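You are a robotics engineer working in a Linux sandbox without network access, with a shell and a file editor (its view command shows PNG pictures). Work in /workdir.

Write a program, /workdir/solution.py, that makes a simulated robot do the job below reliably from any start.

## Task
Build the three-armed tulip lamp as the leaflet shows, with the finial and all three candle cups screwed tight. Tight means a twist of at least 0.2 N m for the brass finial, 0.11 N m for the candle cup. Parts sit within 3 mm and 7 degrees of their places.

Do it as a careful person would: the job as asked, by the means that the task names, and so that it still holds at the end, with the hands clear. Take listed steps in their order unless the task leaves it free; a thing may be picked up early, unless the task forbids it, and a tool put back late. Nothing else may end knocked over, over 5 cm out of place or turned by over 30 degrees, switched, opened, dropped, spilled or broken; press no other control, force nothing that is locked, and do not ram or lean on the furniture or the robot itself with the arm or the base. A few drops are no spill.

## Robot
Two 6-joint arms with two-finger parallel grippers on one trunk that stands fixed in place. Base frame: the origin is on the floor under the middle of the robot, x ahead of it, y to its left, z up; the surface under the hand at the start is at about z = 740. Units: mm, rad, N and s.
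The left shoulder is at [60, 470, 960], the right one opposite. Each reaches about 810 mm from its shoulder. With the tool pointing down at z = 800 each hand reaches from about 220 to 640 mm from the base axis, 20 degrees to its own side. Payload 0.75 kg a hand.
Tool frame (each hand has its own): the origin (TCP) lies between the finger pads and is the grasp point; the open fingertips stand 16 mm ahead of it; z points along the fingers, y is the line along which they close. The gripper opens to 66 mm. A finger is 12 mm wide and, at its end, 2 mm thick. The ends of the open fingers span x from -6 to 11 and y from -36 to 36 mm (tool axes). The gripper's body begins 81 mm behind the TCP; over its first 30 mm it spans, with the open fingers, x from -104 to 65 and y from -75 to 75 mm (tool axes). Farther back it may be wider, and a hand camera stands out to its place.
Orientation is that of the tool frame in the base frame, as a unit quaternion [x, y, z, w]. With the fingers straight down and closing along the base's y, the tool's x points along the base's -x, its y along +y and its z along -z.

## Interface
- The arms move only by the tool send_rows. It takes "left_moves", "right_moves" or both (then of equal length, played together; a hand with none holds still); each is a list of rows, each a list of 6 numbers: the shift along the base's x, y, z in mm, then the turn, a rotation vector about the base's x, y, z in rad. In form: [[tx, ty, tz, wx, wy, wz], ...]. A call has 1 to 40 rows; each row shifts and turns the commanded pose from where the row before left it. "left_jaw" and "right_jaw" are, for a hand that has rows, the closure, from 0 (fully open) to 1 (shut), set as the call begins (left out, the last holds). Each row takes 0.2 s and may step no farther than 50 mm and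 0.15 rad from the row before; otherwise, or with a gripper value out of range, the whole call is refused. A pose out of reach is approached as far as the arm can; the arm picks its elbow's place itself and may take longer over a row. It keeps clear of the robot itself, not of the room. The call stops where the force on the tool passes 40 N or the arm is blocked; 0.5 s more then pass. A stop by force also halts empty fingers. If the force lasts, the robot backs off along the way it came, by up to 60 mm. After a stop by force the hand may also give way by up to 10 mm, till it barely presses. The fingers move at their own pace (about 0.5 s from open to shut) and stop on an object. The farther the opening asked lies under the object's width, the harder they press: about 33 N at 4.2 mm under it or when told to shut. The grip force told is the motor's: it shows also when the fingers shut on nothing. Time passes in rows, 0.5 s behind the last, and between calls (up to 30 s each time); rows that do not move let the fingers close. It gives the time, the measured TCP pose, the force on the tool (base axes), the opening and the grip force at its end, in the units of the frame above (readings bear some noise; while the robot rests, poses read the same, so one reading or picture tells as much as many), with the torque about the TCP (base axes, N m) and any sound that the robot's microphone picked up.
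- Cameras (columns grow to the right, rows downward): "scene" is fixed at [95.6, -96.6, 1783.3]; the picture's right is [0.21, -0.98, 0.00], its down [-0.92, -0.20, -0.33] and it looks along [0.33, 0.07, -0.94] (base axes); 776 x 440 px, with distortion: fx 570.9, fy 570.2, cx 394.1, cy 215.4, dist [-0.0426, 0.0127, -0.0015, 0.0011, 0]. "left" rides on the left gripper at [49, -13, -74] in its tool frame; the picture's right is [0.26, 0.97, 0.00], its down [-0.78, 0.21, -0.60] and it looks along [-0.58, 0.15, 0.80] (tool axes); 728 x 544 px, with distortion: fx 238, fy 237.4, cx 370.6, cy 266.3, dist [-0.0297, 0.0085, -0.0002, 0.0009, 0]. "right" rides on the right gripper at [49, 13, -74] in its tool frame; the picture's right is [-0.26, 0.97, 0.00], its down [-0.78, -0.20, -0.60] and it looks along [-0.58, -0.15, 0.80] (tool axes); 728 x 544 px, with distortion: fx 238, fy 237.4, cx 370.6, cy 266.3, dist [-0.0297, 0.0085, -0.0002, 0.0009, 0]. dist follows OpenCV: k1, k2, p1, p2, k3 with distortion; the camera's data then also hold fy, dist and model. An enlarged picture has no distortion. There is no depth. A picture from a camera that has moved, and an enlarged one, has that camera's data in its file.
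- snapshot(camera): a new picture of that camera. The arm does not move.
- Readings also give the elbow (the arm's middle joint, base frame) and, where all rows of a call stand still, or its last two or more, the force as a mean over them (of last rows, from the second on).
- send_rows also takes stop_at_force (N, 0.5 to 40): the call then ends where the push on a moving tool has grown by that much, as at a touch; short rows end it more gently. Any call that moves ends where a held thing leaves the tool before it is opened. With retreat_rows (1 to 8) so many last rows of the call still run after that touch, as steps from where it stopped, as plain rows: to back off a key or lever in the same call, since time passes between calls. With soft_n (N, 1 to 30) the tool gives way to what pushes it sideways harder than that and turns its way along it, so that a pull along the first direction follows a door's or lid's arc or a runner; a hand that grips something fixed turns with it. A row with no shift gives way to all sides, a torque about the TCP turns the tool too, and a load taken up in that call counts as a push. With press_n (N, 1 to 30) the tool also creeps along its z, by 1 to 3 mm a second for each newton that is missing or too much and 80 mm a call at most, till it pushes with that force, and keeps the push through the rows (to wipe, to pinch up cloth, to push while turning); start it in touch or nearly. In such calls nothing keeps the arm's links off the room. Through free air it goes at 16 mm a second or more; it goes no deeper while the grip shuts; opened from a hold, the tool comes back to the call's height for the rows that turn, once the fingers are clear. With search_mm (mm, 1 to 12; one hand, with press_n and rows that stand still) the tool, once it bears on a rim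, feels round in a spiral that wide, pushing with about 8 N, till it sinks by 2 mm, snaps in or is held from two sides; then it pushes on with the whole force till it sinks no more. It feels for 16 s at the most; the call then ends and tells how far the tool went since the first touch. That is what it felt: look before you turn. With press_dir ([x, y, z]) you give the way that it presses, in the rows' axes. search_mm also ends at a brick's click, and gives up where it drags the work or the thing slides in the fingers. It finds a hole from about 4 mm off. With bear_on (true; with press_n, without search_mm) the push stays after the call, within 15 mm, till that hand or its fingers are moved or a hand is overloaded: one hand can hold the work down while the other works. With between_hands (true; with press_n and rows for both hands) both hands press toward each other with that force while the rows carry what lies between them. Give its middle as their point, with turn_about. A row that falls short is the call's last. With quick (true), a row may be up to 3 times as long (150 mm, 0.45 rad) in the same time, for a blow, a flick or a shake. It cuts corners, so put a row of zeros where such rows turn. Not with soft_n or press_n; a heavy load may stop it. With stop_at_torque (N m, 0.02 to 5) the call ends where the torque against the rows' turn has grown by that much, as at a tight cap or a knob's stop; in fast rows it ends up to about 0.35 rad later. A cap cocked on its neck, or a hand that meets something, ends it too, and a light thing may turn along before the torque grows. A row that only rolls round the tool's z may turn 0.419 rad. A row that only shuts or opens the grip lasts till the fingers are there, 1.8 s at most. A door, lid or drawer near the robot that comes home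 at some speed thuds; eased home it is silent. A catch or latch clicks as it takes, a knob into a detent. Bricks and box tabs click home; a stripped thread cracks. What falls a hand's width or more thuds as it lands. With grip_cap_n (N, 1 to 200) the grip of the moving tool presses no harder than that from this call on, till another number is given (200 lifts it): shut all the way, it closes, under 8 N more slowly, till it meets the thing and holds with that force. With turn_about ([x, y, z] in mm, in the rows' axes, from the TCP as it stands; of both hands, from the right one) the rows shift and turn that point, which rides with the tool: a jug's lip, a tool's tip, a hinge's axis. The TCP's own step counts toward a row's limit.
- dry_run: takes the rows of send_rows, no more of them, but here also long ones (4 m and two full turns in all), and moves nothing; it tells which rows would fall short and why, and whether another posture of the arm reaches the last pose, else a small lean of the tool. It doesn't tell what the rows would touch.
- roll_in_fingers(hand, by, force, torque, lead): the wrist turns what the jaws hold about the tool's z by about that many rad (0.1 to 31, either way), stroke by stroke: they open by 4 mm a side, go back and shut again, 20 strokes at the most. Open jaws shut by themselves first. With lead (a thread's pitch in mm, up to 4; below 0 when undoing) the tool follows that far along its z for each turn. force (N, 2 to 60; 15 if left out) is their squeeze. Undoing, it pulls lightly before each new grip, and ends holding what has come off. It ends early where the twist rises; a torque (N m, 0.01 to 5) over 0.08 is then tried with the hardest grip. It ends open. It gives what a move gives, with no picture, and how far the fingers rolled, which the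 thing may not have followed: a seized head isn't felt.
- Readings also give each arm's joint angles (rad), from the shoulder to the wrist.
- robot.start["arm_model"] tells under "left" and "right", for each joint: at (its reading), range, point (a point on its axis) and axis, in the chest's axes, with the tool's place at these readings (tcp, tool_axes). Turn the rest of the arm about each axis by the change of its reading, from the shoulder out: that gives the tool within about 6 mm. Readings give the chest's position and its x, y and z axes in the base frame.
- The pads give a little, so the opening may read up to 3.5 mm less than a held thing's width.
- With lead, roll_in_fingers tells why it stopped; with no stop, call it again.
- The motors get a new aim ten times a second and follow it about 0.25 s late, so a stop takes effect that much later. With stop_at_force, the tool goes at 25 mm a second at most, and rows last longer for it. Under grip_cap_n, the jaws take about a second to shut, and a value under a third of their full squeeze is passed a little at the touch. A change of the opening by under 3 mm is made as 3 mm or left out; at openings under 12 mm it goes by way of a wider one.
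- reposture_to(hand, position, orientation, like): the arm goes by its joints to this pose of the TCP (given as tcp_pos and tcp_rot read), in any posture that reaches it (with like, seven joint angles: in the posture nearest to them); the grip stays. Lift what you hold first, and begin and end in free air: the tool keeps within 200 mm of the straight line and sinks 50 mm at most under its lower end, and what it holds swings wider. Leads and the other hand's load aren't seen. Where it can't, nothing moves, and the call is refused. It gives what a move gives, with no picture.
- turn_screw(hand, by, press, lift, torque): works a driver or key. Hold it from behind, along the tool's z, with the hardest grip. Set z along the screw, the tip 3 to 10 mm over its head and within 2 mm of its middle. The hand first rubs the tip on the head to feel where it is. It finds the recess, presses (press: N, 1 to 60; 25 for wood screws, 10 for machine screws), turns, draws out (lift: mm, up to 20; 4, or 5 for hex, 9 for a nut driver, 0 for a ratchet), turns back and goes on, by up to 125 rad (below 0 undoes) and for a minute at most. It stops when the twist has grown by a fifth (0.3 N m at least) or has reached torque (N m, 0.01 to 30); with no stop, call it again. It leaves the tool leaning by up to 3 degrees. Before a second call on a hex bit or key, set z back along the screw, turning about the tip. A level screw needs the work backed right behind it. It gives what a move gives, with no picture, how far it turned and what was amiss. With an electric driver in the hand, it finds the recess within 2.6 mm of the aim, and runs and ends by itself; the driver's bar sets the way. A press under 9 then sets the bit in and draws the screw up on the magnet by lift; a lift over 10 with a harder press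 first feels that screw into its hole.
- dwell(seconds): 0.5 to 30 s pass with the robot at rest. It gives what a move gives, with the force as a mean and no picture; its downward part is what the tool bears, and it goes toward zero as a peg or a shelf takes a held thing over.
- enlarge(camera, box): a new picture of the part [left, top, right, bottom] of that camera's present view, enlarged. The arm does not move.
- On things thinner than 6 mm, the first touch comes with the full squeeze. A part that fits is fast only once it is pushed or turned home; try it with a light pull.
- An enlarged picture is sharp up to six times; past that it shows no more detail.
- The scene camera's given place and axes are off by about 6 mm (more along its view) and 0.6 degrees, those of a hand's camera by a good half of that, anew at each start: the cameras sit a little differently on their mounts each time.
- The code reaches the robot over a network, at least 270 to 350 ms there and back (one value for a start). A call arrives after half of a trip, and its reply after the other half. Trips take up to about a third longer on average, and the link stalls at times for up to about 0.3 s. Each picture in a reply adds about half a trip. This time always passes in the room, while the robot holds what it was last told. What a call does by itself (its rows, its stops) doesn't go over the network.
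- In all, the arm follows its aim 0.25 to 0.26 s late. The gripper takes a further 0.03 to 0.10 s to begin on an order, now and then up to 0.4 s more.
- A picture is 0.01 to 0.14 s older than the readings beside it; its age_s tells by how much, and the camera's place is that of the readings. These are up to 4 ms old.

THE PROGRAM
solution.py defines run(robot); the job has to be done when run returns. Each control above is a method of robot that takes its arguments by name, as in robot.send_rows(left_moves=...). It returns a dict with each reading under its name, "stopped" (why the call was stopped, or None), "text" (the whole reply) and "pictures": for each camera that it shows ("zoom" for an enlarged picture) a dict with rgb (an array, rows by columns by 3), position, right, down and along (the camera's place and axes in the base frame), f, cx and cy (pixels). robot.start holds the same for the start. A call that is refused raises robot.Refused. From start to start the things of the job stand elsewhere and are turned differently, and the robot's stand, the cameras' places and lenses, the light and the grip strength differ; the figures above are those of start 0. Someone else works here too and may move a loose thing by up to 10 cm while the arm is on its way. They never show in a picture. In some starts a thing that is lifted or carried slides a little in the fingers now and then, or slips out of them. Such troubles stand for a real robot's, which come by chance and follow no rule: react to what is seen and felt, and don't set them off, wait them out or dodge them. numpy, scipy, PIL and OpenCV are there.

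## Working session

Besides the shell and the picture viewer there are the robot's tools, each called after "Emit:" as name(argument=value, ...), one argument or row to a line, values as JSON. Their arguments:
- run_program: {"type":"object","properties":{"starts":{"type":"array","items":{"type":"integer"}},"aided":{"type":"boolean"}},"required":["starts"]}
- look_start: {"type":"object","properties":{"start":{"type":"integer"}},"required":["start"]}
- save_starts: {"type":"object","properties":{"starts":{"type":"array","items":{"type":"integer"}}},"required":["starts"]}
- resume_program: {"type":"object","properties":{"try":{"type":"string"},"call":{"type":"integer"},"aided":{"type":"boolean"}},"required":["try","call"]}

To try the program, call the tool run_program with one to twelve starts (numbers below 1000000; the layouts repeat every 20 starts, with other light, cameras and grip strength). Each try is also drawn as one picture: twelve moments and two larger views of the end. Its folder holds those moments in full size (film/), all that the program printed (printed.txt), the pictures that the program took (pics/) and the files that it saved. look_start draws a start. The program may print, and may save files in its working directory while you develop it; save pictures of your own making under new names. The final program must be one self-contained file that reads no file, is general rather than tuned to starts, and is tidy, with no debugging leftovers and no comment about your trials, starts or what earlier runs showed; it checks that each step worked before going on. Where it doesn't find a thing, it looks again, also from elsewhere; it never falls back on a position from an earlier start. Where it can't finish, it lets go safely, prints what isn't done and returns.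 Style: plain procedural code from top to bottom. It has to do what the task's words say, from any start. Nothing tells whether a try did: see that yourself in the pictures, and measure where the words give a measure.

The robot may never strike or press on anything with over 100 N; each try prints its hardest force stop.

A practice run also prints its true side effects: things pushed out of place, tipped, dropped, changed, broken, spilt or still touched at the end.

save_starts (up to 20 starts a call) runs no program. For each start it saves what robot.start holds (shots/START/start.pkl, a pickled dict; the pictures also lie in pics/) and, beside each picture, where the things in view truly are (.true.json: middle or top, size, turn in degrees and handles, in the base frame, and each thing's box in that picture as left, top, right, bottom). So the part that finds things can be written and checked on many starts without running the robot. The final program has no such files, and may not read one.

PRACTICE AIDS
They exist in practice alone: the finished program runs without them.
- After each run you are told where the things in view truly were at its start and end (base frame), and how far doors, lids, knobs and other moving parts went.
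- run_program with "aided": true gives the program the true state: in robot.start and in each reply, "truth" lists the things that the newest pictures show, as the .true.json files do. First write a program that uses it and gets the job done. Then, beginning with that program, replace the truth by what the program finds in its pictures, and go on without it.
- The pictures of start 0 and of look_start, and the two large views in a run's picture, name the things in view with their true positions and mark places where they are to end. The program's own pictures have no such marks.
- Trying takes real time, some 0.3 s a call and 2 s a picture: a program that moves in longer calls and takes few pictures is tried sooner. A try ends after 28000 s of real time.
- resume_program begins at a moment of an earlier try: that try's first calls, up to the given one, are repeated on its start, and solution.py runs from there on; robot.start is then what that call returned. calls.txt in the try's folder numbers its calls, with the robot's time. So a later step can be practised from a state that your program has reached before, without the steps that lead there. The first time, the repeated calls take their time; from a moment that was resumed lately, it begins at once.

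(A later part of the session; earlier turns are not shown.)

Emit:
run_program(
  starts=[35,36,24,25,26,27,28,29],
  aided=true,
)

```text
start 35: the program ran to its end; ended at 2839 s after 1369 calls; force stops 0; side effects: none; picture: runs/029_start35/film.png
truly, at the start (base frame, mm): lamp foot middle [432.0, -69.0, 806.0], turned -68.0 degrees; turquoise bead middle [334.0, -276.0, 754.0], turned -97.0 degrees; lamp hub middle [235.0, -387.0, 756.0], turned -85.0 degrees; lamp arm middle [260.0, 165.0, 782.0], turned -90.0 degrees; drip pan middle [424.0, 107.0, 746.0], turned -88.0 degrees; short candle middle [530.0, 240.0, 780.0], turned -90.0 degrees; tulip shade middle [626.0, -245.0, 790.0], turned -114.0 degrees; lamp arm middle [315.0, 165.0, 782.0], turned -90.0 degrees; drip pan middle [435.0, 183.0, 746.0], turned -103.0 degrees; short candle middle [530.0, 180.0, 780.0], turned -90.0 degrees; tulip shade middle [479.0, -310.0, 790.0], turned -112.0 degrees; lamp arm middle [370.0, 165.0, 782.0], turned -90.0 degrees; drip pan middle [488.0, 302.0, 746.0], turned -71.0 degrees; short candle middle [530.0, 120.0, 780.0], turned -90.0 degrees; tulip shade middle [536.0, -452.0, 790.0], turned -89.0 degrees; brass finial middle [280.0, -464.0, 764.0], turned -57.0 degrees
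truly, at the end (base frame, mm): lamp foot middle [271.0, -35.0, 806.0], turned -91.0 degrees; turquoise bead middle [271.0, -34.0, 814.0], turned -131.0 degrees; lamp hub middle [277.0, -33.0, 844.0], turned -81.0 degrees; lamp arm middle [251.0, -90.0, 854.0], turned -111.0 degrees; drip pan middle [238.0, -124.0, 874.0], turned -94.0 degrees; short candle middle [211.0, 40.0, 922.0], turned -5.0 degrees; tulip shade middle [210.0, 41.0, 937.0], turned -72.0 degrees; lamp arm middle [330.0, -25.0, 854.0], turned 9.0 degrees; drip pan middle [365.0, -19.0, 874.0], turned -122.0 degrees; short candle middle [367.0, -19.0, 922.0], turned -110.0 degrees; tulip shade middle [366.0, -19.0, 937.0], turned -74.0 degrees; lamp arm middle [234.0, 12.0, 854.0], turned 129.0 degrees; drip pan middle [212.0, 39.0, 874.0], turned -80.0 degrees; short candle middle [237.0, -125.0, 922.0], turned -170.0 degrees; tulip shade middle [238.0, -125.0, 937.0], turned -35.0 degrees; brass finial middle [271.0, -35.0, 884.0], turned 113.0 degrees
missing {} t 151.8 calls 69 cpu 54
missing {} t 2839.2 calls 1369 cpu 257
The lamp is built.

start 36: the program ran to its end; ended at 2816 s after 1398 calls; force stops 0; side effects: none; picture: runs/029_start36/film.png
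truly, at the start (base frame, mm): lamp foot middle [434.0, -94.0, 806.0], turned -122.0 degrees; turquoise bead middle [329.0, -321.0, 754.0], turned -95.0 degrees; lamp hub middle [240.0, -394.0, 756.0], turned -104.0 degrees; lamp arm middle [260.0, 165.0, 782.0], turned -90.0 degrees; drip pan middle [449.0, 80.0, 746.0], turned -110.0 degrees; short candle middle [530.0, 240.0, 780.0], turned -90.0 degrees; tulip shade middle [537.0, -277.0, 790.0], turned -94.0 degrees; lamp arm middle [315.0, 165.0, 782.0], turned -90.0 degrees; drip pan middle [458.0, 189.0, 746.0], turned -68.0 degrees; short candle middle [530.0, 180.0, 780.0], turned -90.0 degrees; tulip shade middle [621.0, -374.0, 790.0], turned -77.0 degrees; lamp arm middle [370.0, 165.0, 782.0], turned -90.0 degrees; drip pan middle [383.0, 316.0, 746.0], turned -118.0 degrees; tulip shade middle [499.0, -481.0, 790.0], turned -70.0 degrees; brass finial middle [302.0, -486.0, 764.0], turned -111.0 degrees; candle cup middle [462.0, -254.0, 759.0], turned -114.0 degrees
truly, at the end (base frame, mm): lamp foot middle [270.0, -32.0, 806.0], turned -122.0 degrees; turquoise bead middle [270.0, -31.0, 814.0], turned -52.0 degrees; lamp hub middle [276.0, -31.0, 844.0], turned -82.0 degrees; lamp arm middle [248.0, -87.0, 854.0], turned -112.0 degrees; drip pan middle [235.0, -120.0, 874.0], turned -164.0 degrees; short candle middle [210.0, 44.0, 922.0], turned -124.0 degrees; tulip shade middle [367.0, -17.0, 937.0], turned -55.0 degrees; lamp arm middle [329.0, -23.0, 854.0], turned 8.0 degrees; drip pan middle [364.0, -18.0, 874.0], turned -106.0 degrees; short candle middle [366.0, -17.0, 922.0], turned -143.0 degrees; tulip shade middle [211.0, 45.0, 937.0], turned -8.0 degrees; lamp arm middle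 [234.0, 15.0, 854.0], turned 128.0 degrees; drip pan middle [212.0, 44.0, 874.0], turned -153.0 degrees; short candle middle [235.0, -121.0, 922.0], turned -156.0 degrees; tulip shade middle [235.0, -121.0, 937.0], turned -22.0 degrees; brass finial middle [270.0, -32.0, 884.0], turned 47.0 degrees
missing {} t 135.4 calls 60 cpu 41
missing {} t 2815.7 calls 1398 cpu 241
The lamp is built.

start 24: the program ran to its end; ended at 3250 s after 1589 calls; force stops 0; side effects: none; picture: runs/029_start24/film.png
truly, at the start (base frame, mm): lamp foot middle [393.0, -78.0, 806.0], turned -67.0 degrees; turquoise bead middle [235.0, -187.0, 754.0], turned -51.0 degrees; lamp hub middle [288.0, -400.0, 756.0], turned -88.0 degrees; lamp arm middle [260.0, 165.0, 782.0], turned -90.0 degrees; drip pan middle [329.0, 63.0, 746.0], turned -119.0 degrees; short candle middle [530.0, 240.0, 780.0], turned -90.0 degrees; tulip shade middle [538.0, -231.0, 790.0], turned -101.0 degrees; lamp arm middle [315.0, 165.0, 782.0], turned -90.0 degrees; drip pan middle [449.0, 87.0, 746.0], turned -116.0 degrees; short candle middle [530.0, 180.0, 780.0], turned -90.0 degrees; tulip shade middle [493.0, -324.0, 790.0], turned -95.0 degrees; lamp arm middle [370.0, 165.0, 782.0], turned -90.0 degrees; drip pan middle [344.0, 304.0, 746.0], turned -81.0 degrees; short candle middle [530.0, 120.0, 780.0], turned -90.0 degrees; tulip shade middle [627.0, -404.0, 790.0], turned -105.0 degrees; brass finial middle [260.0, -513.0, 764.0], turned -82.0 degrees
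truly, at the end (base frame, mm): lamp foot middle [276.0, -39.0, 806.0], turned -77.0 degrees; turquoise bead middle [276.0, -38.0, 814.0], turned -115.0 degrees; lamp hub middle [282.0, -38.0, 844.0], turned -81.0 degrees; lamp arm middle [256.0, -94.0, 854.0], turned -111.0 degrees; drip pan middle [217.0, 35.0, 874.0], turned 84.0 degrees; short candle middle [216.0, 36.0, 922.0], turned -123.0 degrees; tulip shade middle [373.0, -23.0, 937.0], turned -78.0 degrees; lamp arm middle [335.0, -29.0, 854.0], turned 9.0 degrees; drip pan middle [242.0, -128.0, 874.0], turned -171.0 degrees; short candle middle [372.0, -24.0, 922.0], turned -141.0 degrees; tulip shade middle [215.0, 37.0, 937.0], turned -24.0 degrees; lamp arm middle [239.0, 7.0, 854.0], turned 129.0 degrees; drip pan middle [371.0, -23.0, 874.0], turned 83.0 degrees; short candle middle [243.0, -129.0, 922.0], turned -157.0 degrees; tulip shade middle [243.0, -130.0, 937.0], turned 174.0 degrees; brass finial middle [276.0, -39.0, 884.0], turned 145.0 degrees
missing {} t 133.0 calls 54 cpu 41
the finial has slipped out of the fingers; looking again
the arm is held so that it cannot be put in its place; looking again
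the arm is held so that it cannot be put in its place; looking again
the arm is held so that it cannot be put in its place; looking again
the arm is held so that it cannot be put in its place; looking again
missing {} t 3249.6 calls 1589 cpu 305
The lamp is built.

start 25: the program ran to its end; ended at 2883 s after 1374 calls; force stops 0; side effects: none; picture: runs/029_start25/film.png
truly, at the start (base frame, mm): lamp foot middle [450.0, -154.0, 806.0], turned -101.0 degrees; turquoise bead middle [239.0, -290.0, 754.0], turned -66.0 degrees; lamp hub middle [285.0, -448.0, 756.0], turned -98.0 degrees; lamp arm middle [260.0, 115.0, 782.0], turned -90.0 degrees; drip pan middle [465.0, 16.0, 746.0], turned -115.0 degrees; short candle middle [530.0, 190.0, 780.0], turned -90.0 degrees; tulip shade middle [544.0, -287.0, 790.0], turned -85.0 degrees; lamp arm middle [315.0, 115.0, 782.0], turned -90.0 degrees; drip pan middle [467.0, 140.0, 746.0], turned -103.0 degrees; short candle middle [530.0, 130.0, 780.0], turned -90.0 degrees; tulip shade middle [468.0, -378.0, 790.0], turned -103.0 degrees; lamp arm middle [370.0, 115.0, 782.0], turned -90.0 degrees; drip pan middle [473.0, 259.0, 746.0], turned -92.0 degrees; short candle middle [530.0, 70.0, 780.0], turned -90.0 degrees; tulip shade middle [595.0, -418.0, 790.0], turned -105.0 degrees; brass finial middle [361.0, -584.0, 764.0], turned -63.0 degrees
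truly, at the end (base frame, mm): lamp foot middle [275.0, -37.0, 806.0], turned -92.0 degrees; turquoise bead middle [275.0, -37.0, 814.0], turned -160.0 degrees; lamp hub middle [281.0, -36.0, 844.0], turned -81.0 degrees; lamp arm middle [254.0, -92.0, 854.0], turned -111.0 degrees; drip pan middle [241.0, -126.0, 874.0], turned -120.0 degrees; short candle middle [215.0, 38.0, 922.0], turned -126.0 degrees; tulip shade middle [370.0, -21.0, 937.0], turned -47.0 degrees; lamp arm middle [334.0, -27.0, 854.0], turned 9.0 degrees; drip pan middle [370.0, -21.0, 874.0], turned -138.0 degrees; short candle middle [371.0, -21.0, 922.0], turned -96.0 degrees; tulip shade middle [213.0, 39.0, 937.0], turned -33.0 degrees; lamp arm middle [238.0, 9.0, 854.0], turned 129.0 degrees; drip pan middle [215.0, 38.0, 874.0], turned -69.0 degrees; short candle middle [240.0, -127.0, 922.0], turned -160.0 degrees; tulip shade middle [241.0, -127.0, 937.0], turned -51.0 degrees; brass finial middle [275.0, -37.0, 884.0], turned 136.0 degrees
missing {} t 189.3 calls 70 cpu 82
missing {} t 2882.8 calls 1374 cpu 287
The lamp is built.

start 26: the program ran to its end; ended at 3069 s after 1425 calls; force stops 0; side effects: none; picture: runs/029_start26/film.png
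truly, at the start (base frame, mm): lamp foot middle [405.0, -175.0, 806.0], turned -92.0 degrees; turquoise bead middle [272.0, -323.0, 754.0], turned -71.0 degrees; lamp hub middle [265.0, -487.0, 756.0], turned -107.0 degrees; lamp arm middle [210.0, 65.0, 782.0], turned -90.0 degrees; drip pan middle [366.0, -47.0, 746.0], turned -107.0 degrees; short candle middle [480.0, 140.0, 780.0], turned -90.0 degrees; tulip shade middle [519.0, -369.0, 790.0], turned -85.0 degrees; lamp arm middle [265.0, 65.0, 782.0], turned -90.0 degrees; drip pan middle [392.0, 77.0, 746.0], turned -96.0 degrees; short candle middle [480.0, 80.0, 780.0], turned -90.0 degrees; tulip shade middle [432.0, -442.0, 790.0], turned -103.0 degrees; lamp arm middle [320.0, 65.0, 782.0], turned -90.0 degrees; drip pan middle [325.0, 175.0, 746.0], turned -98.0 degrees; short candle middle [480.0, 20.0, 780.0], turned -90.0 degrees; tulip shade middle [577.0, -550.0, 790.0], turned -69.0 degrees; brass finial middle [260.0, -569.0, 764.0], turned -60.0 degrees
truly, at the end (base frame, mm): lamp foot middle [272.0, -67.0, 806.0], turned -80.0 degrees; turquoise bead middle [272.0, -67.0, 814.0], turned 8.0 degrees; lamp hub middle [273.0, -61.0, 844.0], turned -1.0 degrees; lamp arm middle [274.0, -7.0, 854.0], turned 89.0 degrees; drip pan middle [275.0, 29.0, 874.0], turned -137.0 degrees; short candle middle [275.0, 30.0, 922.0], turned -119.0 degrees; tulip shade middle [275.0, 30.0, 937.0], turned -26.0 degrees; lamp arm middle [221.0, -95.0, 854.0], turned -151.0 degrees; drip pan middle [355.0, -116.0, 874.0], turned -139.0 degrees; short candle middle [188.0, -113.0, 922.0], turned -106.0 degrees; tulip shade middle [355.0, -116.0, 937.0], turned -47.0 degrees; lamp arm middle [323.0,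 -97.0, 854.0], turned -31.0 degrees; drip pan middle [189.0, -112.0, 874.0], turned -68.0 degrees; short candle middle [355.0, -116.0, 922.0], turned -150.0 degrees; tulip shade middle [187.0, -113.0, 937.0], turned 23.0 degrees; brass finial middle [272.0, -67.0, 884.0], turned 133.0 degrees
missing {} t 159.8 calls 64 cpu 42
the arm is held so that it cannot be put in its place; looking again
the arm is held so that it cannot be put in its place; looking again
missing {} t 3069.1 calls 1425 cpu 278
The lamp is built.

start 27: the program ran to its end; ended at 2762 s after 1373 calls; force stops 0; side effects: none; picture: runs/029_start27/film.png
truly, at the start (base frame, mm): lamp foot middle [397.0, -104.0, 806.0], turned -119.0 degrees; turquoise bead middle [270.0, -321.0, 754.0], turned -111.0 degrees; lamp hub middle [260.0, -422.0, 756.0], turned -72.0 degrees; lamp arm middle [260.0, 115.0, 782.0], turned -90.0 degrees; drip pan middle [432.0, 47.0, 746.0], turned -105.0 degrees; short candle middle [530.0, 190.0, 780.0], turned -90.0 degrees; tulip shade middle [490.0, -296.0, 790.0], turned -126.0 degrees; lamp arm middle [315.0, 115.0, 782.0], turned -90.0 degrees; drip pan middle [452.0, 126.0, 746.0], turned -86.0 degrees; short candle middle [530.0, 130.0, 780.0], turned -90.0 degrees; tulip shade middle [486.0, -402.0, 790.0], turned -112.0 degrees; lamp arm middle [370.0, 115.0, 782.0], turned -90.0 degrees; drip pan middle [348.0, 242.0, 746.0], turned -59.0 degrees; short candle middle [530.0, 70.0, 780.0], turned -90.0 degrees; tulip shade middle [612.0, -487.0, 790.0], turned -98.0 degrees; brass finial middle [337.0, -476.0, 764.0], turned -99.0 degrees
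truly, at the end (base frame, mm): lamp foot middle [269.0, -38.0, 806.0], turned -105.0 degrees; turquoise bead middle [270.0, -38.0, 814.0], turned -7.0 degrees; lamp hub middle [266.0, -34.0, 844.0], turned 38.0 degrees; lamp arm middle [248.0, -93.0, 854.0], turned -112.0 degrees; drip pan middle [233.0, -127.0, 874.0], turned -114.0 degrees; short candle middle [210.0, 38.0, 922.0], turned -112.0 degrees; tulip shade middle [365.0, -24.0, 937.0], turned 32.0 degrees; lamp arm middle [329.0, -30.0, 854.0], turned 8.0 degrees; drip pan middle [364.0, -24.0, 874.0], turned -120.0 degrees; short candle middle [365.0, -24.0, 922.0], turned -81.0 degrees; tulip shade middle [209.0, 38.0, 937.0], turned -42.0 degrees; lamp arm middle [233.0, 9.0, 854.0], turned 128.0 degrees; drip pan middle [210.0, 37.0, 874.0], turned -53.0 degrees; short candle middle [234.0, -128.0, 922.0], turned -160.0 degrees; tulip shade middle [233.0, -128.0, 937.0], turned -30.0 degrees; brass finial middle [269.0, -38.0, 884.0], turned 104.0 degrees
missing {} t 127.8 calls 55 cpu 36
missing {} t 2762.1 calls 1373 cpu 238
The lamp is built.

start 28: the program ran to its end; ended at 2690 s after 1243 calls; force stops 0; side effects: none; picture: runs/029_start28/film.png
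truly, at the start (base frame, mm): lamp foot middle [396.0, -91.0, 806.0], turned -89.0 degrees; turquoise bead middle [228.0, -167.0, 754.0], turned -64.0 degrees; lamp hub middle [251.0, -383.0, 756.0], turned -75.0 degrees; lamp arm middle [210.0, 165.0, 782.0], turned -90.0 degrees; drip pan middle [532.0, -15.0, 746.0], turned -91.0 degrees; short candle middle [480.0, 240.0, 780.0], turned -90.0 degrees; tulip shade middle [561.0, -222.0, 790.0], turned -82.0 degrees; lamp arm middle [265.0, 165.0, 782.0], turned -90.0 degrees; drip pan middle [400.0, 203.0, 746.0], turned -85.0 degrees; short candle middle [480.0, 180.0, 780.0], turned -90.0 degrees; tulip shade middle [511.0, -376.0, 790.0], turned -122.0 degrees; lamp arm middle [320.0, 165.0, 782.0], turned -90.0 degrees; drip pan middle [410.0, 299.0, 746.0], turned -72.0 degrees; short candle middle [480.0, 120.0, 780.0], turned -90.0 degrees; tulip shade middle [460.0, -480.0, 790.0], turned -72.0 degrees; brass finial middle [324.0, -541.0, 764.0], turned -61.0 degrees
truly, at the end (base frame, mm): lamp foot middle [265.0, -28.0, 806.0], turned -91.0 degrees; turquoise bead middle [265.0, -28.0, 814.0], turned -127.0 degrees; lamp hub middle [261.0, -23.0, 844.0], turned 39.0 degrees; lamp arm middle [228.0, 19.0, 854.0], turned 129.0 degrees; drip pan middle [231.0, -116.0, 874.0], turned -129.0 degrees; short candle middle [480.0, 240.0, 780.0], turned -90.0 degrees; tulip shade middle [561.0, -222.0, 790.0], turned -82.0 degrees; lamp arm middle [243.0, -83.0, 854.0], turned -111.0 degrees; drip pan middle [359.0, -14.0, 874.0], turned -122.0 degrees; short candle middle [360.0, -13.0, 922.0], turned -94.0 degrees; tulip shade middle [511.0, -376.0, 790.0], turned -122.0 degrees; lamp arm middle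 [323.0, -19.0, 854.0], turned 9.0 degrees; drip pan middle [205.0, 47.0, 874.0], turned -122.0 degrees; short candle middle [230.0, -117.0, 922.0], turned -171.0 degrees; tulip shade middle [460.0, -480.0, 790.0], turned -72.0 degrees; brass finial middle [265.0, -28.0, 884.0], turned 168.0 degrees
missing {} t 168.9 calls 64 cpu 59
the hub is no longer where it was; looking again
there is no way to take the candle; looking again
there is no way to take the candle; looking again
there is no way to take the candle; looking again
there is no way to take the candle; looking again
there is no way to take the candle; looking again
there is no way to take the candle; looking again
there is no way to take the candle; looking again
missing {} t 2689.5 calls 1243 cpu 318
Not done: candle, shade, shade, shade

start 29: the program ran to its end; ended at 2792 s after 1375 calls; force stops 0; side effects: none; picture: runs/029_start29/film.png
truly, at the start (base frame, mm): lamp foot middle [416.0, -79.0, 806.0], turned -87.0 degrees; turquoise bead middle [261.0, -274.0, 754.0], turned -58.0 degrees; lamp hub middle [227.0, -383.0, 756.0], turned -124.0 degrees; lamp arm middle [210.0, 165.0, 782.0], turned -90.0 degrees; drip pan middle [269.0, 45.0, 746.0], turned -113.0 degrees; short candle middle [480.0, 240.0, 780.0], turned -90.0 degrees; tulip shade middle [526.0, -273.0, 790.0], turned -118.0 degrees; lamp arm middle [265.0, 165.0, 782.0], turned -90.0 degrees; drip pan middle [420.0, 163.0, 746.0], turned -92.0 degrees; short candle middle [480.0, 180.0, 780.0], turned -90.0 degrees; tulip shade middle [423.0, -320.0, 790.0], turned -109.0 degrees; lamp arm middle [320.0, 165.0, 782.0], turned -90.0 degrees; drip pan middle [292.0, 314.0, 746.0], turned -84.0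 degrees; short candle middle [480.0, 120.0, 780.0], turned -90.0 degrees; tulip shade middle [414.0, -496.0, 790.0], turned -97.0 degrees; brass finial middle [281.0, -461.0, 764.0], turned -105.0 degrees
truly, at the end (base frame, mm): lamp foot middle [272.0, -38.0, 806.0], turned -89.0 degrees; turquoise bead middle [272.0, -37.0, 814.0], turned 2.0 degrees; lamp hub middle [277.0, -36.0, 844.0], turned -76.0 degrees; lamp arm middle [231.0, 5.0, 854.0], turned 134.0 degrees; drip pan middle [364.0, -15.0, 874.0], turned -44.0 degrees; short candle middle [206.0, 32.0, 922.0], turned -122.0 degrees; tulip shade middle [366.0, -15.0, 937.0], turned -76.0 degrees; lamp arm middle [255.0, -94.0, 854.0], turned -107.0 degrees; drip pan middle [245.0, -129.0, 874.0], turned 175.0 degrees; short candle middle [366.0, -15.0, 922.0], turned -152.0 degrees; tulip shade middle [206.0, 33.0, 937.0], turned -21.0 degrees; lamp arm middle [330.0, -24.0, 854.0], turned 14.0 degrees; drip pan middle [207.0, 32.0, 874.0], turned -127.0 degrees; short candle middle [244.0, -130.0, 922.0], turned -166.0 degrees; tulip shade middle [244.0, -130.0, 937.0], turned -44.0 degrees; brass finial middle [272.0, -38.0, 884.0], turned 130.0 degrees
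missing {} t 134.8 calls 59 cpu 41
the foot is no longer where it was; looking again
missing {} t 2791.4 calls 1375 cpu 259
The lamp is built.
```

```bash
cd /workdir && cat ev.sh ctx.sh mkres.py && for s in 24 26 28; do echo == $s; grep -n "TROUBLE" runs/029_start$s/dev.txt | cut -c1-150; done; ls runs/029_start28/state* | tr '\n' ' ' | sed 's/runs.029_start28.state_//g'
```

```text
#!/bin/bash
# ev.sh RUN START A B [name]: events, with repeats folded and only the last of a series of TRUTH lines
W=${W:-110} ./ctx.sh $1 $2 $3 $4 "DROP|RESULT|TROUBLE|FOUND|PUT|GRIP|REPLY|SHIFT|SITE|REACHED|TRUTH.*(${5:-zzz})" | awk '
/TRUTH/ {t=$0; next}
/GRIP.*None/ {n++; g=$0; next}
{ if (t!="") print t; t=""; if (n) print g " x" n; n=0; print }
END { if (t!="") print t; if (n) print g " x" n }'
#!/bin/sh
# ctx.sh RUN START A B [pattern]
awk -F'[][ ]' -v a=$3 -v b=$4 '$2>=a && $2<=b' runs/$(printf %03d $1)_start$2/dev.txt | grep -E "${5:-.}" | sed 's/  */ /g; s/^\[\([0-9]*\) [0-9]*s\]/\1/' | cut -c1-${W:-125}
# usage: mkres.py RUN START TAG [extra.py]  -> builds solution.py with the state embedded; prints the call number
import sys,glob,pickle,base64,os
from tools import rundir
d=rundir((int(sys.argv[1]),int(sys.argv[2])))
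f=sorted(glob.glob(d+'/state_*%s*.pkl'%sys.argv[3]))[-1]
n=int(os.path.basename(f).split('_')[1])
open('src/resume_state.py','w').write('\n_TAG = %r'%os.path.basename(f)[:-4]+'\n_RESUME = %r\n'%base64.b64encode(pickle.dumps((n,pickle.load(open(f,'rb'))))).decode()+(open('src/'+sys.argv[4]).read() if len(sys.argv)>4 else ''))
os.system('./build.sh resume_state.py')
print(f,n); os.system('grep -n "" %s/calls.txt | sed -n "%d,%dp" | cut -c1-120'%(d,n-1,n+2))
== 24
441:[263 560s] TROUBLE the finial has slipped out of the fingers
854:[604 1238s] TROUBLE the arm is held so that it cannot be put in its place
879:[614 1266s] TROUBLE the arm is held so that it cannot be put in its place
956:[662 1362s] TROUBLE the arm is held so that it cannot be put in its place
1032:[708 1453s] TROUBLE the arm is held so that it cannot be put in its place
== 26
635:[430 928s] TROUBLE the arm is held so that it cannot be put in its place
650:[436 943s] TROUBLE the arm is held so that it cannot be put in its place
== 28
343:[157 354s] TROUBLE the hub is no longer where it was
1528:[1135 2351s] TROUBLE there is no way to take the candle
1563:[1152 2407s] TROUBLE there is no way to take the candle
1599:[1169 2463s] TROUBLE there is no way to take the candle
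1635:[1186 2518s] TROUBLE there is no way to take the candle
1671:[1203 2571s] TROUBLE there is no way to take the candle
1707:[1220 2623s] TROUBLE there is no way to take the candle
1743:[1237 2676s] TROUBLE there is no way to take the candle
0064_survey.pkl 0092_done_foot.pkl 0114_lifted_bead.pkl 0144_in_bead0.pkl 0151_done_bead0.pkl 0157_recover1.pkl 0185_lifted_hub.pkl 0210_in_hub0.pkl 0216_done_hub0.pkl 0237_lifted_finial.pkl 0252_in_finial0.pkl 0389_done_finial0.pkl 0416_lifted_arm.pkl 0435_in_arm1.pkl 0442_done_arm1.pkl 0463_lifted_arm.pkl 0479_in_arm2.pkl 0485_done_arm2.pkl 0517_lifted_arm.pkl 0533_in_arm0.pkl 0540_done_arm0.pkl 0560_lifted_pan.pkl 0579_in_pan1.pkl 0586_done_pan1.pkl 0610_lifted_pan.pkl 0624_in_pan2.pkl 0630_done_pan2.pkl 0653_lifted_pan.pkl 0668_in_pan0.pkl 0675_done_pan0.pkl 0697_lifted_cup.pkl 0710_in_cup2.pkl 0792_done_cup2.pkl 0817_lifted_cup.pkl 0832_in_cup0.pkl 0919_done_cup0.pkl 0940_lifted_cup.pkl 0958_in_cup1.pkl 1042_done_cup1.pkl 1065_lifted_candle.pkl 1082_in_candle1.pkl 1089_done_candle1.pkl 1110_lifted_candle.pkl 1126_in_candle2.pkl 1132_done_candle2.pkl 1135_recover1.pkl 1152_recover2.pkl 1169_recover3.pkl 1186_recover4.pkl 1203_recover5.pkl 1220_recover6.pkl 
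```

```bash
cd /workdir && cat src/z_dev.py
```

```text
# ================================================================ development only
import pickle as _pk, time as _tm, os as _os, traceback as _tb
_D = dict(n=0, t=0.0, shots=0, log=None, sheet=[])
def _p(*a):
    if _D['log'] is None: _D['log'] = open('dev.txt', 'w')
    print('[%d %.0fs]' % (_D['n'], _D['t']), *a, file=_D['log'], flush=True)
def _f(v, n=1): return '(' + ' '.join('%.*f' % (n, x) for x in np.ravel(v)) + ')'
def _s(v): return _f(v[:3], 2) + _f(np.array(v[3:]) * 1000, 0)
def _truth(truth):
    known = _D.setdefault('truth', [])
    for t in truth:
        same = [k for k in known if k['name'] == t['name'] and not k.get('used')]
        k = min(same, key=lambda k: np.linalg.norm(np.subtract(k['centre'], t['centre'])), default=None)
        if k is None or np.linalg.norm(np.subtract(k['centre'], t['centre'])) > 2.5 or abs(k['tilt'] - t['tilt']) > 2 or ('foot' in t['name'] and abs(k['yaw'] - t['yaw']) > 1.5):
            if k is not None or _D['n'] > 60: _p('      TRUTH', t['name'], _f(t['centre'], 0), 'yaw', t['yaw'], 'tilt', t['tilt'])
            if k is not None and ('foot' in t['name'] or np.linalg.norm(np.subtract(k['centre'], t['centre'])) < 40): known.remove(k)
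            known.append(dict(t))
class _Log:
    def __init__(s, robot):
        s._r = robot; s.start = robot.start; s.Refused = robot.Refused; s.f = open('log.pkl', 'wb')
    def __getattr__(s, name):
        fn = getattr(s._r, name)
        def call(**kw):
            _D['n'] += 1
            r = fn(**kw); _D['t'] = r.get('t', _D['t'])
            if name in ('snapshot', 'enlarge'): _D['pics'] = _D.get('pics', 0) + 1
            _pk.dump((_D['n'], name, kw, {k: v for k, v in r.items() if k != 'pictures'}), s.f); s.f.flush()
            if r.get('truth'): _truth(r['truth'])
            odd = [k for k in r if ' ' in k and 'allow a turn' not in k and 'joint' not in k and 'chest' not in k and 'mean force' not in k and 'stops so far' not in k]
            if name == 'dry_run': _p('   dry', r['text'][:10], r['text'][25:100])
            elif r.get('stopped') and 'torque grew' not in r['stopped']: _p('REPLY', r['stopped'][:75])
            elif odd and name != 'enlarge' and not r.get('stopped'): _p('REPLY', str({k[:20]: r[k] for k in odd})[:130])
            return r
        return call
def _overlay(view, items, T, others, label):
    im = np.clip(view['image'][..., ::-1], 0, 255).astype(np.uint8)
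    d = drawn(view, items, T, others)
    _D['shots'] += 1
    if not d: return
    uv = np.vstack([project(view, carry(T, X)) for _, X, _, _ in d])
    lo = np.maximum(uv.min(0) - 20, 0).astype(int); hi = np.minimum(uv.max(0) + 20, view['size']).astype(int)
    k = 400 / (hi - lo).max(); im = cv2.resize(im[lo[1]:hi[1], lo[0]:hi[0]], None, fx=k, fy=k, interpolation=cv2.INTER_CUBIC)
    for m, X, N, outer in d:
        uv = project(view, carry(T, X)); o, s = edges_across(view, m, uv, unit((N @ T[:3, :3].T)[:, :2]), outer, 3)
        for p, g in zip(uv, (s * np.exp(-0.5 * (o / 1.2) ** 2)).max(1)):
            cv2.circle(im, tuple(int(x) for x in np.rint(((p - lo + 0.5) * k - 0.5) * 16)), 15, (255, 0, 0) if g > 0.2 else (0, 0, 255), -1, cv2.LINE_AA, 4)
    out = np.zeros((400, 400, 3), np.uint8); im = im[::-1, ::-1][:400, :400]; out[:im.shape[0], :im.shape[1]] = im
    cv2.putText(out, label, (2, 13), 0, 0.45, (0, 255, 255), 1)
    _os.makedirs('fits', exist_ok=True)
    cv2.imwrite('fits/%04d_%s.jpg' % (_D['shots'], '_'.join(label.split()[:2])), out)
_view_of = view_of
def view_of(picture, gains):
    return dict(_view_of(picture, gains), index=_D.get('pics', 0), gains=gains)
_scenery = scenery
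def scenery(world, hand, tool=None, without=None):
    _D['scene'] = (dict(things=[t if t is not without else dict(t, state='rack') for t in world['things'] if t is not without or t['state'] == 'loose' and in_rack(t)]),
                   dict(hand, robot=None, held=None if hand['held'] is without else hand['held']))
    return _scenery(world, hand, tool, without)
_best_fit = best_fit
def best_fit(view, items, middle, expected, doubt, others):
    r = _best_fit(view, items, middle, expected, doubt, others)
    kind = next((k for k in PARTS if PARTS[k]['items'] is items), '?')
    import sys
    who = sys._getframe(1).f_code.co_name
    if who == 'match': who = sys._getframe(2).f_code.co_name
    if who.startswith('observe'): who = sys._getframe(3).f_code.co_name
    label = '%d %s %s z%.1f sh%.2f n%d su%.1f' % (_D['n'], kind, who, view['f'] / 238, r['share'], r['count'], r['surprise'])
    _p('   fit#%d' % (_D['shots'] + 1), label, _s(r['step']))
    _overlay(view, items, r['pose'], others, label)
    if 'ff' not in _D: _D['ff'] = open('fits.pkl', 'wb')
    _pk.dump(dict(no=_D['shots'], label=label, kind=kind, who=who, index=view['index'], gains=view['gains'], expected=expected, doubt=doubt, scene=_D['scene'], result=r), _D['ff']); _D['ff'].flush()
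    return r
_follow = follow
def follow(hand, path, free=True, rest=1):
    _follow(hand, path, free, rest)
    T = tool_pose(hand, path[-1])
    _p('  move', hand['side'][0], len(path), 'free' if free else 'touch', _f(T[:3, 3]), 'miss', _s(step_between(tool_pose(hand), T)), 'F', _f(hand.get('force', [0]), 0))
_take_reading = take_reading
def take_reading(hand, reply):
    _take_reading(hand, reply); hand['force'] = reply[hand['side'] + '_ft_force']
def report(world):
    for hand in world['hands'].values():
        _p(hand['side'], 'error', _f(hand['error'][:6] * 1000, 0), _f(hand['error'][6:9]), _s(hand['error'][9:]), 'friction', _f(hand['friction'], 2), 'mount', _s(difference(hand['told_mount'], hand['mount'])))
    for t in world['things']:
        _p(t['kind'], t['state'], _f(middle_of(t)), 'z %.1f yaw %.0f lean %.1f' % (t['pose'][2, 3], np.degrees(yaw_of(t['pose'])), np.degrees(lean_of(t['pose']))))
    print('missing', {k: missing(world, k) for k in PARTS if missing(world, k)}, 't', _D['t'], 'calls', _D['n'], 'cpu', round(_tm.process_time()))
def _save(world, tag):
    w = dict(world, hands={s: dict(h, robot=None) for s, h in world['hands'].items()})
    _pk.dump(w, open('state_%04d_%s.pkl' % (_D['n'], tag), 'wb'))
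def _wrap(name, after=None, before=None):
    fn = globals()[name]
    def w(*a, **k):
        b = before(*a, **k) if before else None
        r = fn(*a, **k)
        if after: after(r, b, *a, **k)
        return r
    globals()[name] = w
class Trouble(Exception):
    def __init__(s, text): super().__init__(text); _p('TROUBLE', text)
_wrap('lower', lambda r, b, *a: _D.update(reached=r))
_wrap('press_in', lambda r, b, world, hand, branch, T: _p('REACHED', hand['held']['kind'], branch, '%.1f' % _D['reached'], r, _s(difference(seat_of(world, hand['held']['kind'], branch), tool_pose(hand) @ hand['held']['pose']))))
_wrap('roll', lambda r, b, hand, *a, **k: _D.setdefault('felt', []).append(hand['twist'] - 0.035) or _D.update(rolled=hand['q'][5] - b), lambda hand, *a, **k: hand['q'][5])
_wrap('tighten', lambda r, b, hand, *a: _p('TIGHTEN', r, _f(_D['felt'][:-1], 2), 'turned %.3f' % (hand['q'][5] - b)), lambda hand, *a: _D.update(felt=[]) or hand['q'][5])
_wrap('stroke', lambda r, b, world, hand, thing, slowly: _p('STROKE', thing['kind'], r, '%.2f' % _D['rolled'], 'twist %.2f' % hand['twist'], _f(off_seat(world, thing['kind'], thing['branch'], thing['pose']))))
_wrap('inspect', lambda r, b, world, hand, thing, *a: _p('BUILT', thing['kind'], thing['branch'], r, thing.get('sound'), _s(difference(seat_of(world, thing['kind'], thing['branch']), thing['pose']))))
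_wrap('leave_on_lamp', lambda r, b, world, hand, branch: _save(world, 'in_%s%d' % (r['kind'], branch)))
_wrap('mount', lambda r, b, world, kind, branch: _save(world, 'done_%s%d' % (kind, branch)))
_wrap('lift', lambda r, b, world, hand: _save(world, 'lifted_%s' % hand['held']['kind']))
_wrap('place_foot', lambda r, b, world: _save(world, 'done_foot'))
_wrap('take_stock', lambda r, b, world: (_save(world, 'survey'), report(world), _p('SITE', _f(world['site'], 2), 'leaflet', [_f(P[P[:, 2] < 741][[0, -1], :2], 0) for P in world['leaflet']])))
_wrap('recover', None, lambda world, n: _save(world, 'recover%d' % n))
_wrap('withdraw', lambda r, b, world: report(world))
_wrap('choose_grip', lambda r, b, world, hand, thing, *a: _p('GRIP', hand['side'], thing['kind'], _f(middle_of(thing), 0), 'lean %.0f' % np.degrees(lean_of(thing['pose'])), r and ('cost %.1f tool lean %.0f' % (r['cost'], 180 - np.degrees(lean_of(thing['pose'] @ r['pose'])))), 'cpu %.1f' % (_tm.process_time() - b)), lambda *a: _tm.process_time())
_wrap('shift_lamp', None, lambda world: _p('SHIFT', _f(astray(world))))
_wrap('align_hub', lambda r, b, world, *a: abs(b - yaw_of(built(world, 'hub')['pose'])) > 0.01 and _p('SHIFT hub', '%.0f %.0f' % (np.degrees(b), np.degrees(yaw_of(built(world, 'hub')['pose'])))), lambda world, *a: yaw_of(built(world, 'hub')['pose']))
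_wrap('put_down', lambda r, b, *a: _p('PUT', r['kind'], _f(middle_of(r), 0), 'lean %.0f' % np.degrees(lean_of(r['pose']))))
_wrap('confirm', lambda t, b, world, *a: t and world['site'] and _p('FOUND', t['kind'], _f(middle_of(t), 0), 'lean %.0f' % np.degrees(lean_of(t['pose'])), 'axis', _f(t['pose'][:3, 2], 2)))
def _resumed(world):
    if 'recover' in _TAG:
        try: recover(world, int(_TAG[-1]))
        except Trouble: pass
    build(world); withdraw(world)
_run = run
def run(robot):
    try:
        if robot.start['t'] > 1:
            import base64
            _D['n'], world = _pk.loads(base64.b64decode(_RESUME)); r = _Log(robot)
            for h in world['hands'].values(): h['robot'] = r
            world.setdefault('leaflet', [])
            _resumed(world)
        else:
            _run(_Log(robot))
    except Exception:
        _p(_tb.format_exc()); print(_tb.format_exc()[-700:])
```

```bash
cd /workdir && W=130 ./ctx.sh 29 28 1126 1140 "GRIP|dry|TROUBLE|BUILT"; echo; W=130 ./ctx.sh 29 24 560 740 "GRIP|TROUBLE|BUILT|PUT|check_grip.*sh|REACHED" | head -70; echo;  W=130 ./ctx.sh 29 26 405 480 "GRIP|TROUBLE|BUILT|PUT|check_grip.*sh|REACHED"
```

```text
1131 BUILT candle 2 True True (0.08 -0.00 -0.06)(1 -3 -1829)
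1133 GRIP left candle (624 312 782) lean 5 None cpu 1.0
1135 GRIP right candle (624 312 782) lean 5 None cpu 0.0
1135 GRIP left candle (624 312 782) lean 5 None cpu 1.0
1135 GRIP left candle (624 312 782) lean 5 None cpu 1.0
1135 GRIP left candle (624 312 782) lean 5 None cpu 1.0
1135 GRIP left candle (624 312 782) lean 5 None cpu 1.1
1135 TROUBLE there is no way to take the candle
1140 dry every row 

560 fit#325 560 arm check_grip z2.3 sh0.76 n298 su0.7 (-0.36 -0.02 0.55)(0 3 -1)
560 fit#326 560 arm check_grip z2.3 sh0.76 n297 su0.3 (-0.41 -0.03 0.63)(0 4 -1)
576 fit#329 576 arm check_grip z2.3 sh0.80 n241 su2.1 (-0.07 0.07 0.15)(11 11 -3)
576 fit#330 576 arm check_grip z2.3 sh0.81 n242 su0.6 (-0.60 0.07 0.74)(15 16 -3)
576 REACHED arm 0 0.3 True (-0.17 -0.53 -0.07)(-11 1 -4)
582 BUILT arm 0 True True (0.12 -0.17 -0.00)(0 7 -6)
585 GRIP left arm (366 164 782) lean 1 cost 0.0 tool lean 1 cpu 0.9
600 fit#345 600 arm check_grip z2.3 sh0.74 n293 su1.7 (-1.13 0.06 0.63)(-3 -2 -1)
600 fit#346 600 arm check_grip z2.3 sh0.75 n292 su0.6 (-1.23 0.05 0.72)(-3 -1 -1)
604 fit#347 604 arm check_grip z2.3 sh0.75 n295 su0.9 (-0.55 0.00 0.56)(1 -0 -2)
604 fit#348 604 arm check_grip z2.3 sh0.75 n296 su0.3 (-0.61 0.00 0.62)(1 0 -2)
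604 TROUBLE the arm is held so that it cannot be put in its place
612 BUILT arm 2 True True (0.47 0.07 0.13)(-3 3 -2)
614 BUILT arm 0 True True (0.15 -0.02 0.07)(1 8 -1)
614 TROUBLE the arm is held so that it cannot be put in its place
617 fit#362 617 arm check_grip z2.3 sh0.45 n288 su2.0 (-0.23 0.03 -0.32)(5 -5 -5)
617 fit#363 617 arm check_grip z2.3 sh0.57 n296 su0.6 (-0.81 0.05 0.42)(6 54 -4)
633 PUT arm (256 164 782) lean 1
638 BUILT arm 2 True True (0.50 0.13 0.13)(-2 3 -1)
640 BUILT arm 0 True True (0.21 0.07 0.06)(3 8 -3)
642 GRIP left arm (256 164 782) lean 0 cost 0.0 tool lean 0 cpu 1.0
658 fit#390 658 arm check_grip z2.3 sh0.67 n287 su1.2 (-0.68 0.09 0.81)(-1 4 1)
658 fit#391 658 arm check_grip z2.3 sh0.67 n286 su0.5 (-0.79 0.07 0.97)(-1 5 1)
662 fit#392 662 arm check_grip z2.3 sh0.58 n297 su0.8 (-0.40 -0.04 0.53)(-2 3 -1)
662 fit#393 662 arm check_grip z2.3 sh0.59 n296 su0.3 (-0.44 -0.05 0.60)(-3 4 -1)
662 TROUBLE the arm is held so that it cannot be put in its place
666 fit#394 666 arm check_grip z2.3 sh0.45 n287 su2.2 (-0.17 -0.08 0.01)(1 -18 1)
666 fit#395 666 arm check_grip z2.3 sh0.64 n300 su0.6 (-0.63 0.07 0.28)(4 60 0)
680 PUT arm (311 164 782) lean 1
685 BUILT arm 2 True True (0.51 0.14 0.12)(-2 3 -1)
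687 BUILT arm 0 True True (0.21 0.14 0.05)(4 9 -4)
689 GRIP left arm (311 164 782) lean 0 cost 0.0 tool lean 0 cpu 1.1
704 fit#422 704 arm check_grip z2.3 sh0.72 n287 su1.0 (-0.47 0.09 0.66)(3 2 2)
704 fit#423 704 arm check_grip z2.3 sh0.72 n284 su0.4 (-0.56 0.09 0.80)(4 4 2)
708 fit#424 708 arm check_grip z2.3 sh0.66 n299 su0.7 (-0.31 -0.00 0.52)(0 4 -1)
708 fit#425 708 arm check_grip z2.3 sh0.66 n300 su0.2 (-0.37 -0.01 0.63)(1 5 -1)
708 TROUBLE the arm is held so that it cannot be put in its place
712 fit#426 712 arm check_grip z2.3 sh0.74 n298 su0.5 (-0.21 -0.01 0.33)(0 3 -0)
712 fit#427 712 arm check_grip z2.3 sh0.74 n300 su0.2 (-0.25 -0.02 0.40)(0 4 -0)
727 PUT arm (366 164 782) lean 1
732 BUILT arm 2 True True (0.52 0.15 0.12)(-2 3 -0)
734 BUILT arm 0 True True (0.23 0.17 0.04)(5 9 -5)
736 GRIP left arm (366 164 782) lean 0 cost 0.0 tool lean 0 cpu 0.9

410 GRIP left arm (315 68 782) lean 0 cost 17.5 tool lean 20 cpu 1.3
425 fit#270 425 arm check_grip z2.6 sh0.69 n271 su1.3 (0.62 -0.37 -0.38)(-1 -6 11)
425 fit#271 425 arm check_grip z2.6 sh0.70 n272 su0.5 (0.71 -0.41 -0.53)(-1 -8 11)
429 fit#272 429 arm check_grip z2.6 sh0.28 n213 su2.2 (0.25 -0.25 -0.35)(6 -4 -3)
429 fit#273 429 arm check_grip z2.6 sh0.42 n230 su3.7 (2.48 -1.30 -7.08)(24 -74 64)
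430 fit#274 430 arm check_grip z1.9 sh0.31 n211 su1.7 (0.21 -0.29 -0.07)(3 -5 1)
430 fit#275 430 arm check_grip z1.9 sh0.43 n225 su2.0 (2.70 -1.33 -7.39)(22 -108 65)
430 TROUBLE the arm is held so that it cannot be put in its place
436 TROUBLE the arm is held so that it cannot be put in its place
439 fit#285 439 arm check_grip z2.5 sh0.40 n226 su1.8 (0.30 -0.25 -0.94)(-14 1 0)
439 fit#286 439 arm check_grip z2.5 sh0.55 n247 su2.2 (-0.36 -0.17 -0.01)(-8 95 -3)
458 PUT arm (317 68 782) lean 1
465 GRIP left arm (316 68 782) lean 1 cost 17.5 tool lean 21 cpu 1.4
480 fit#306 480 arm check_grip z2.6 sh0.67 n273 su1.0 (0.57 -0.17 -0.03)(-1 1 -1)
480 fit#307 480 arm check_grip z2.6 sh0.67 n273 su0.4 (0.60 -0.18 -0.05)(-1 1 -1)
```

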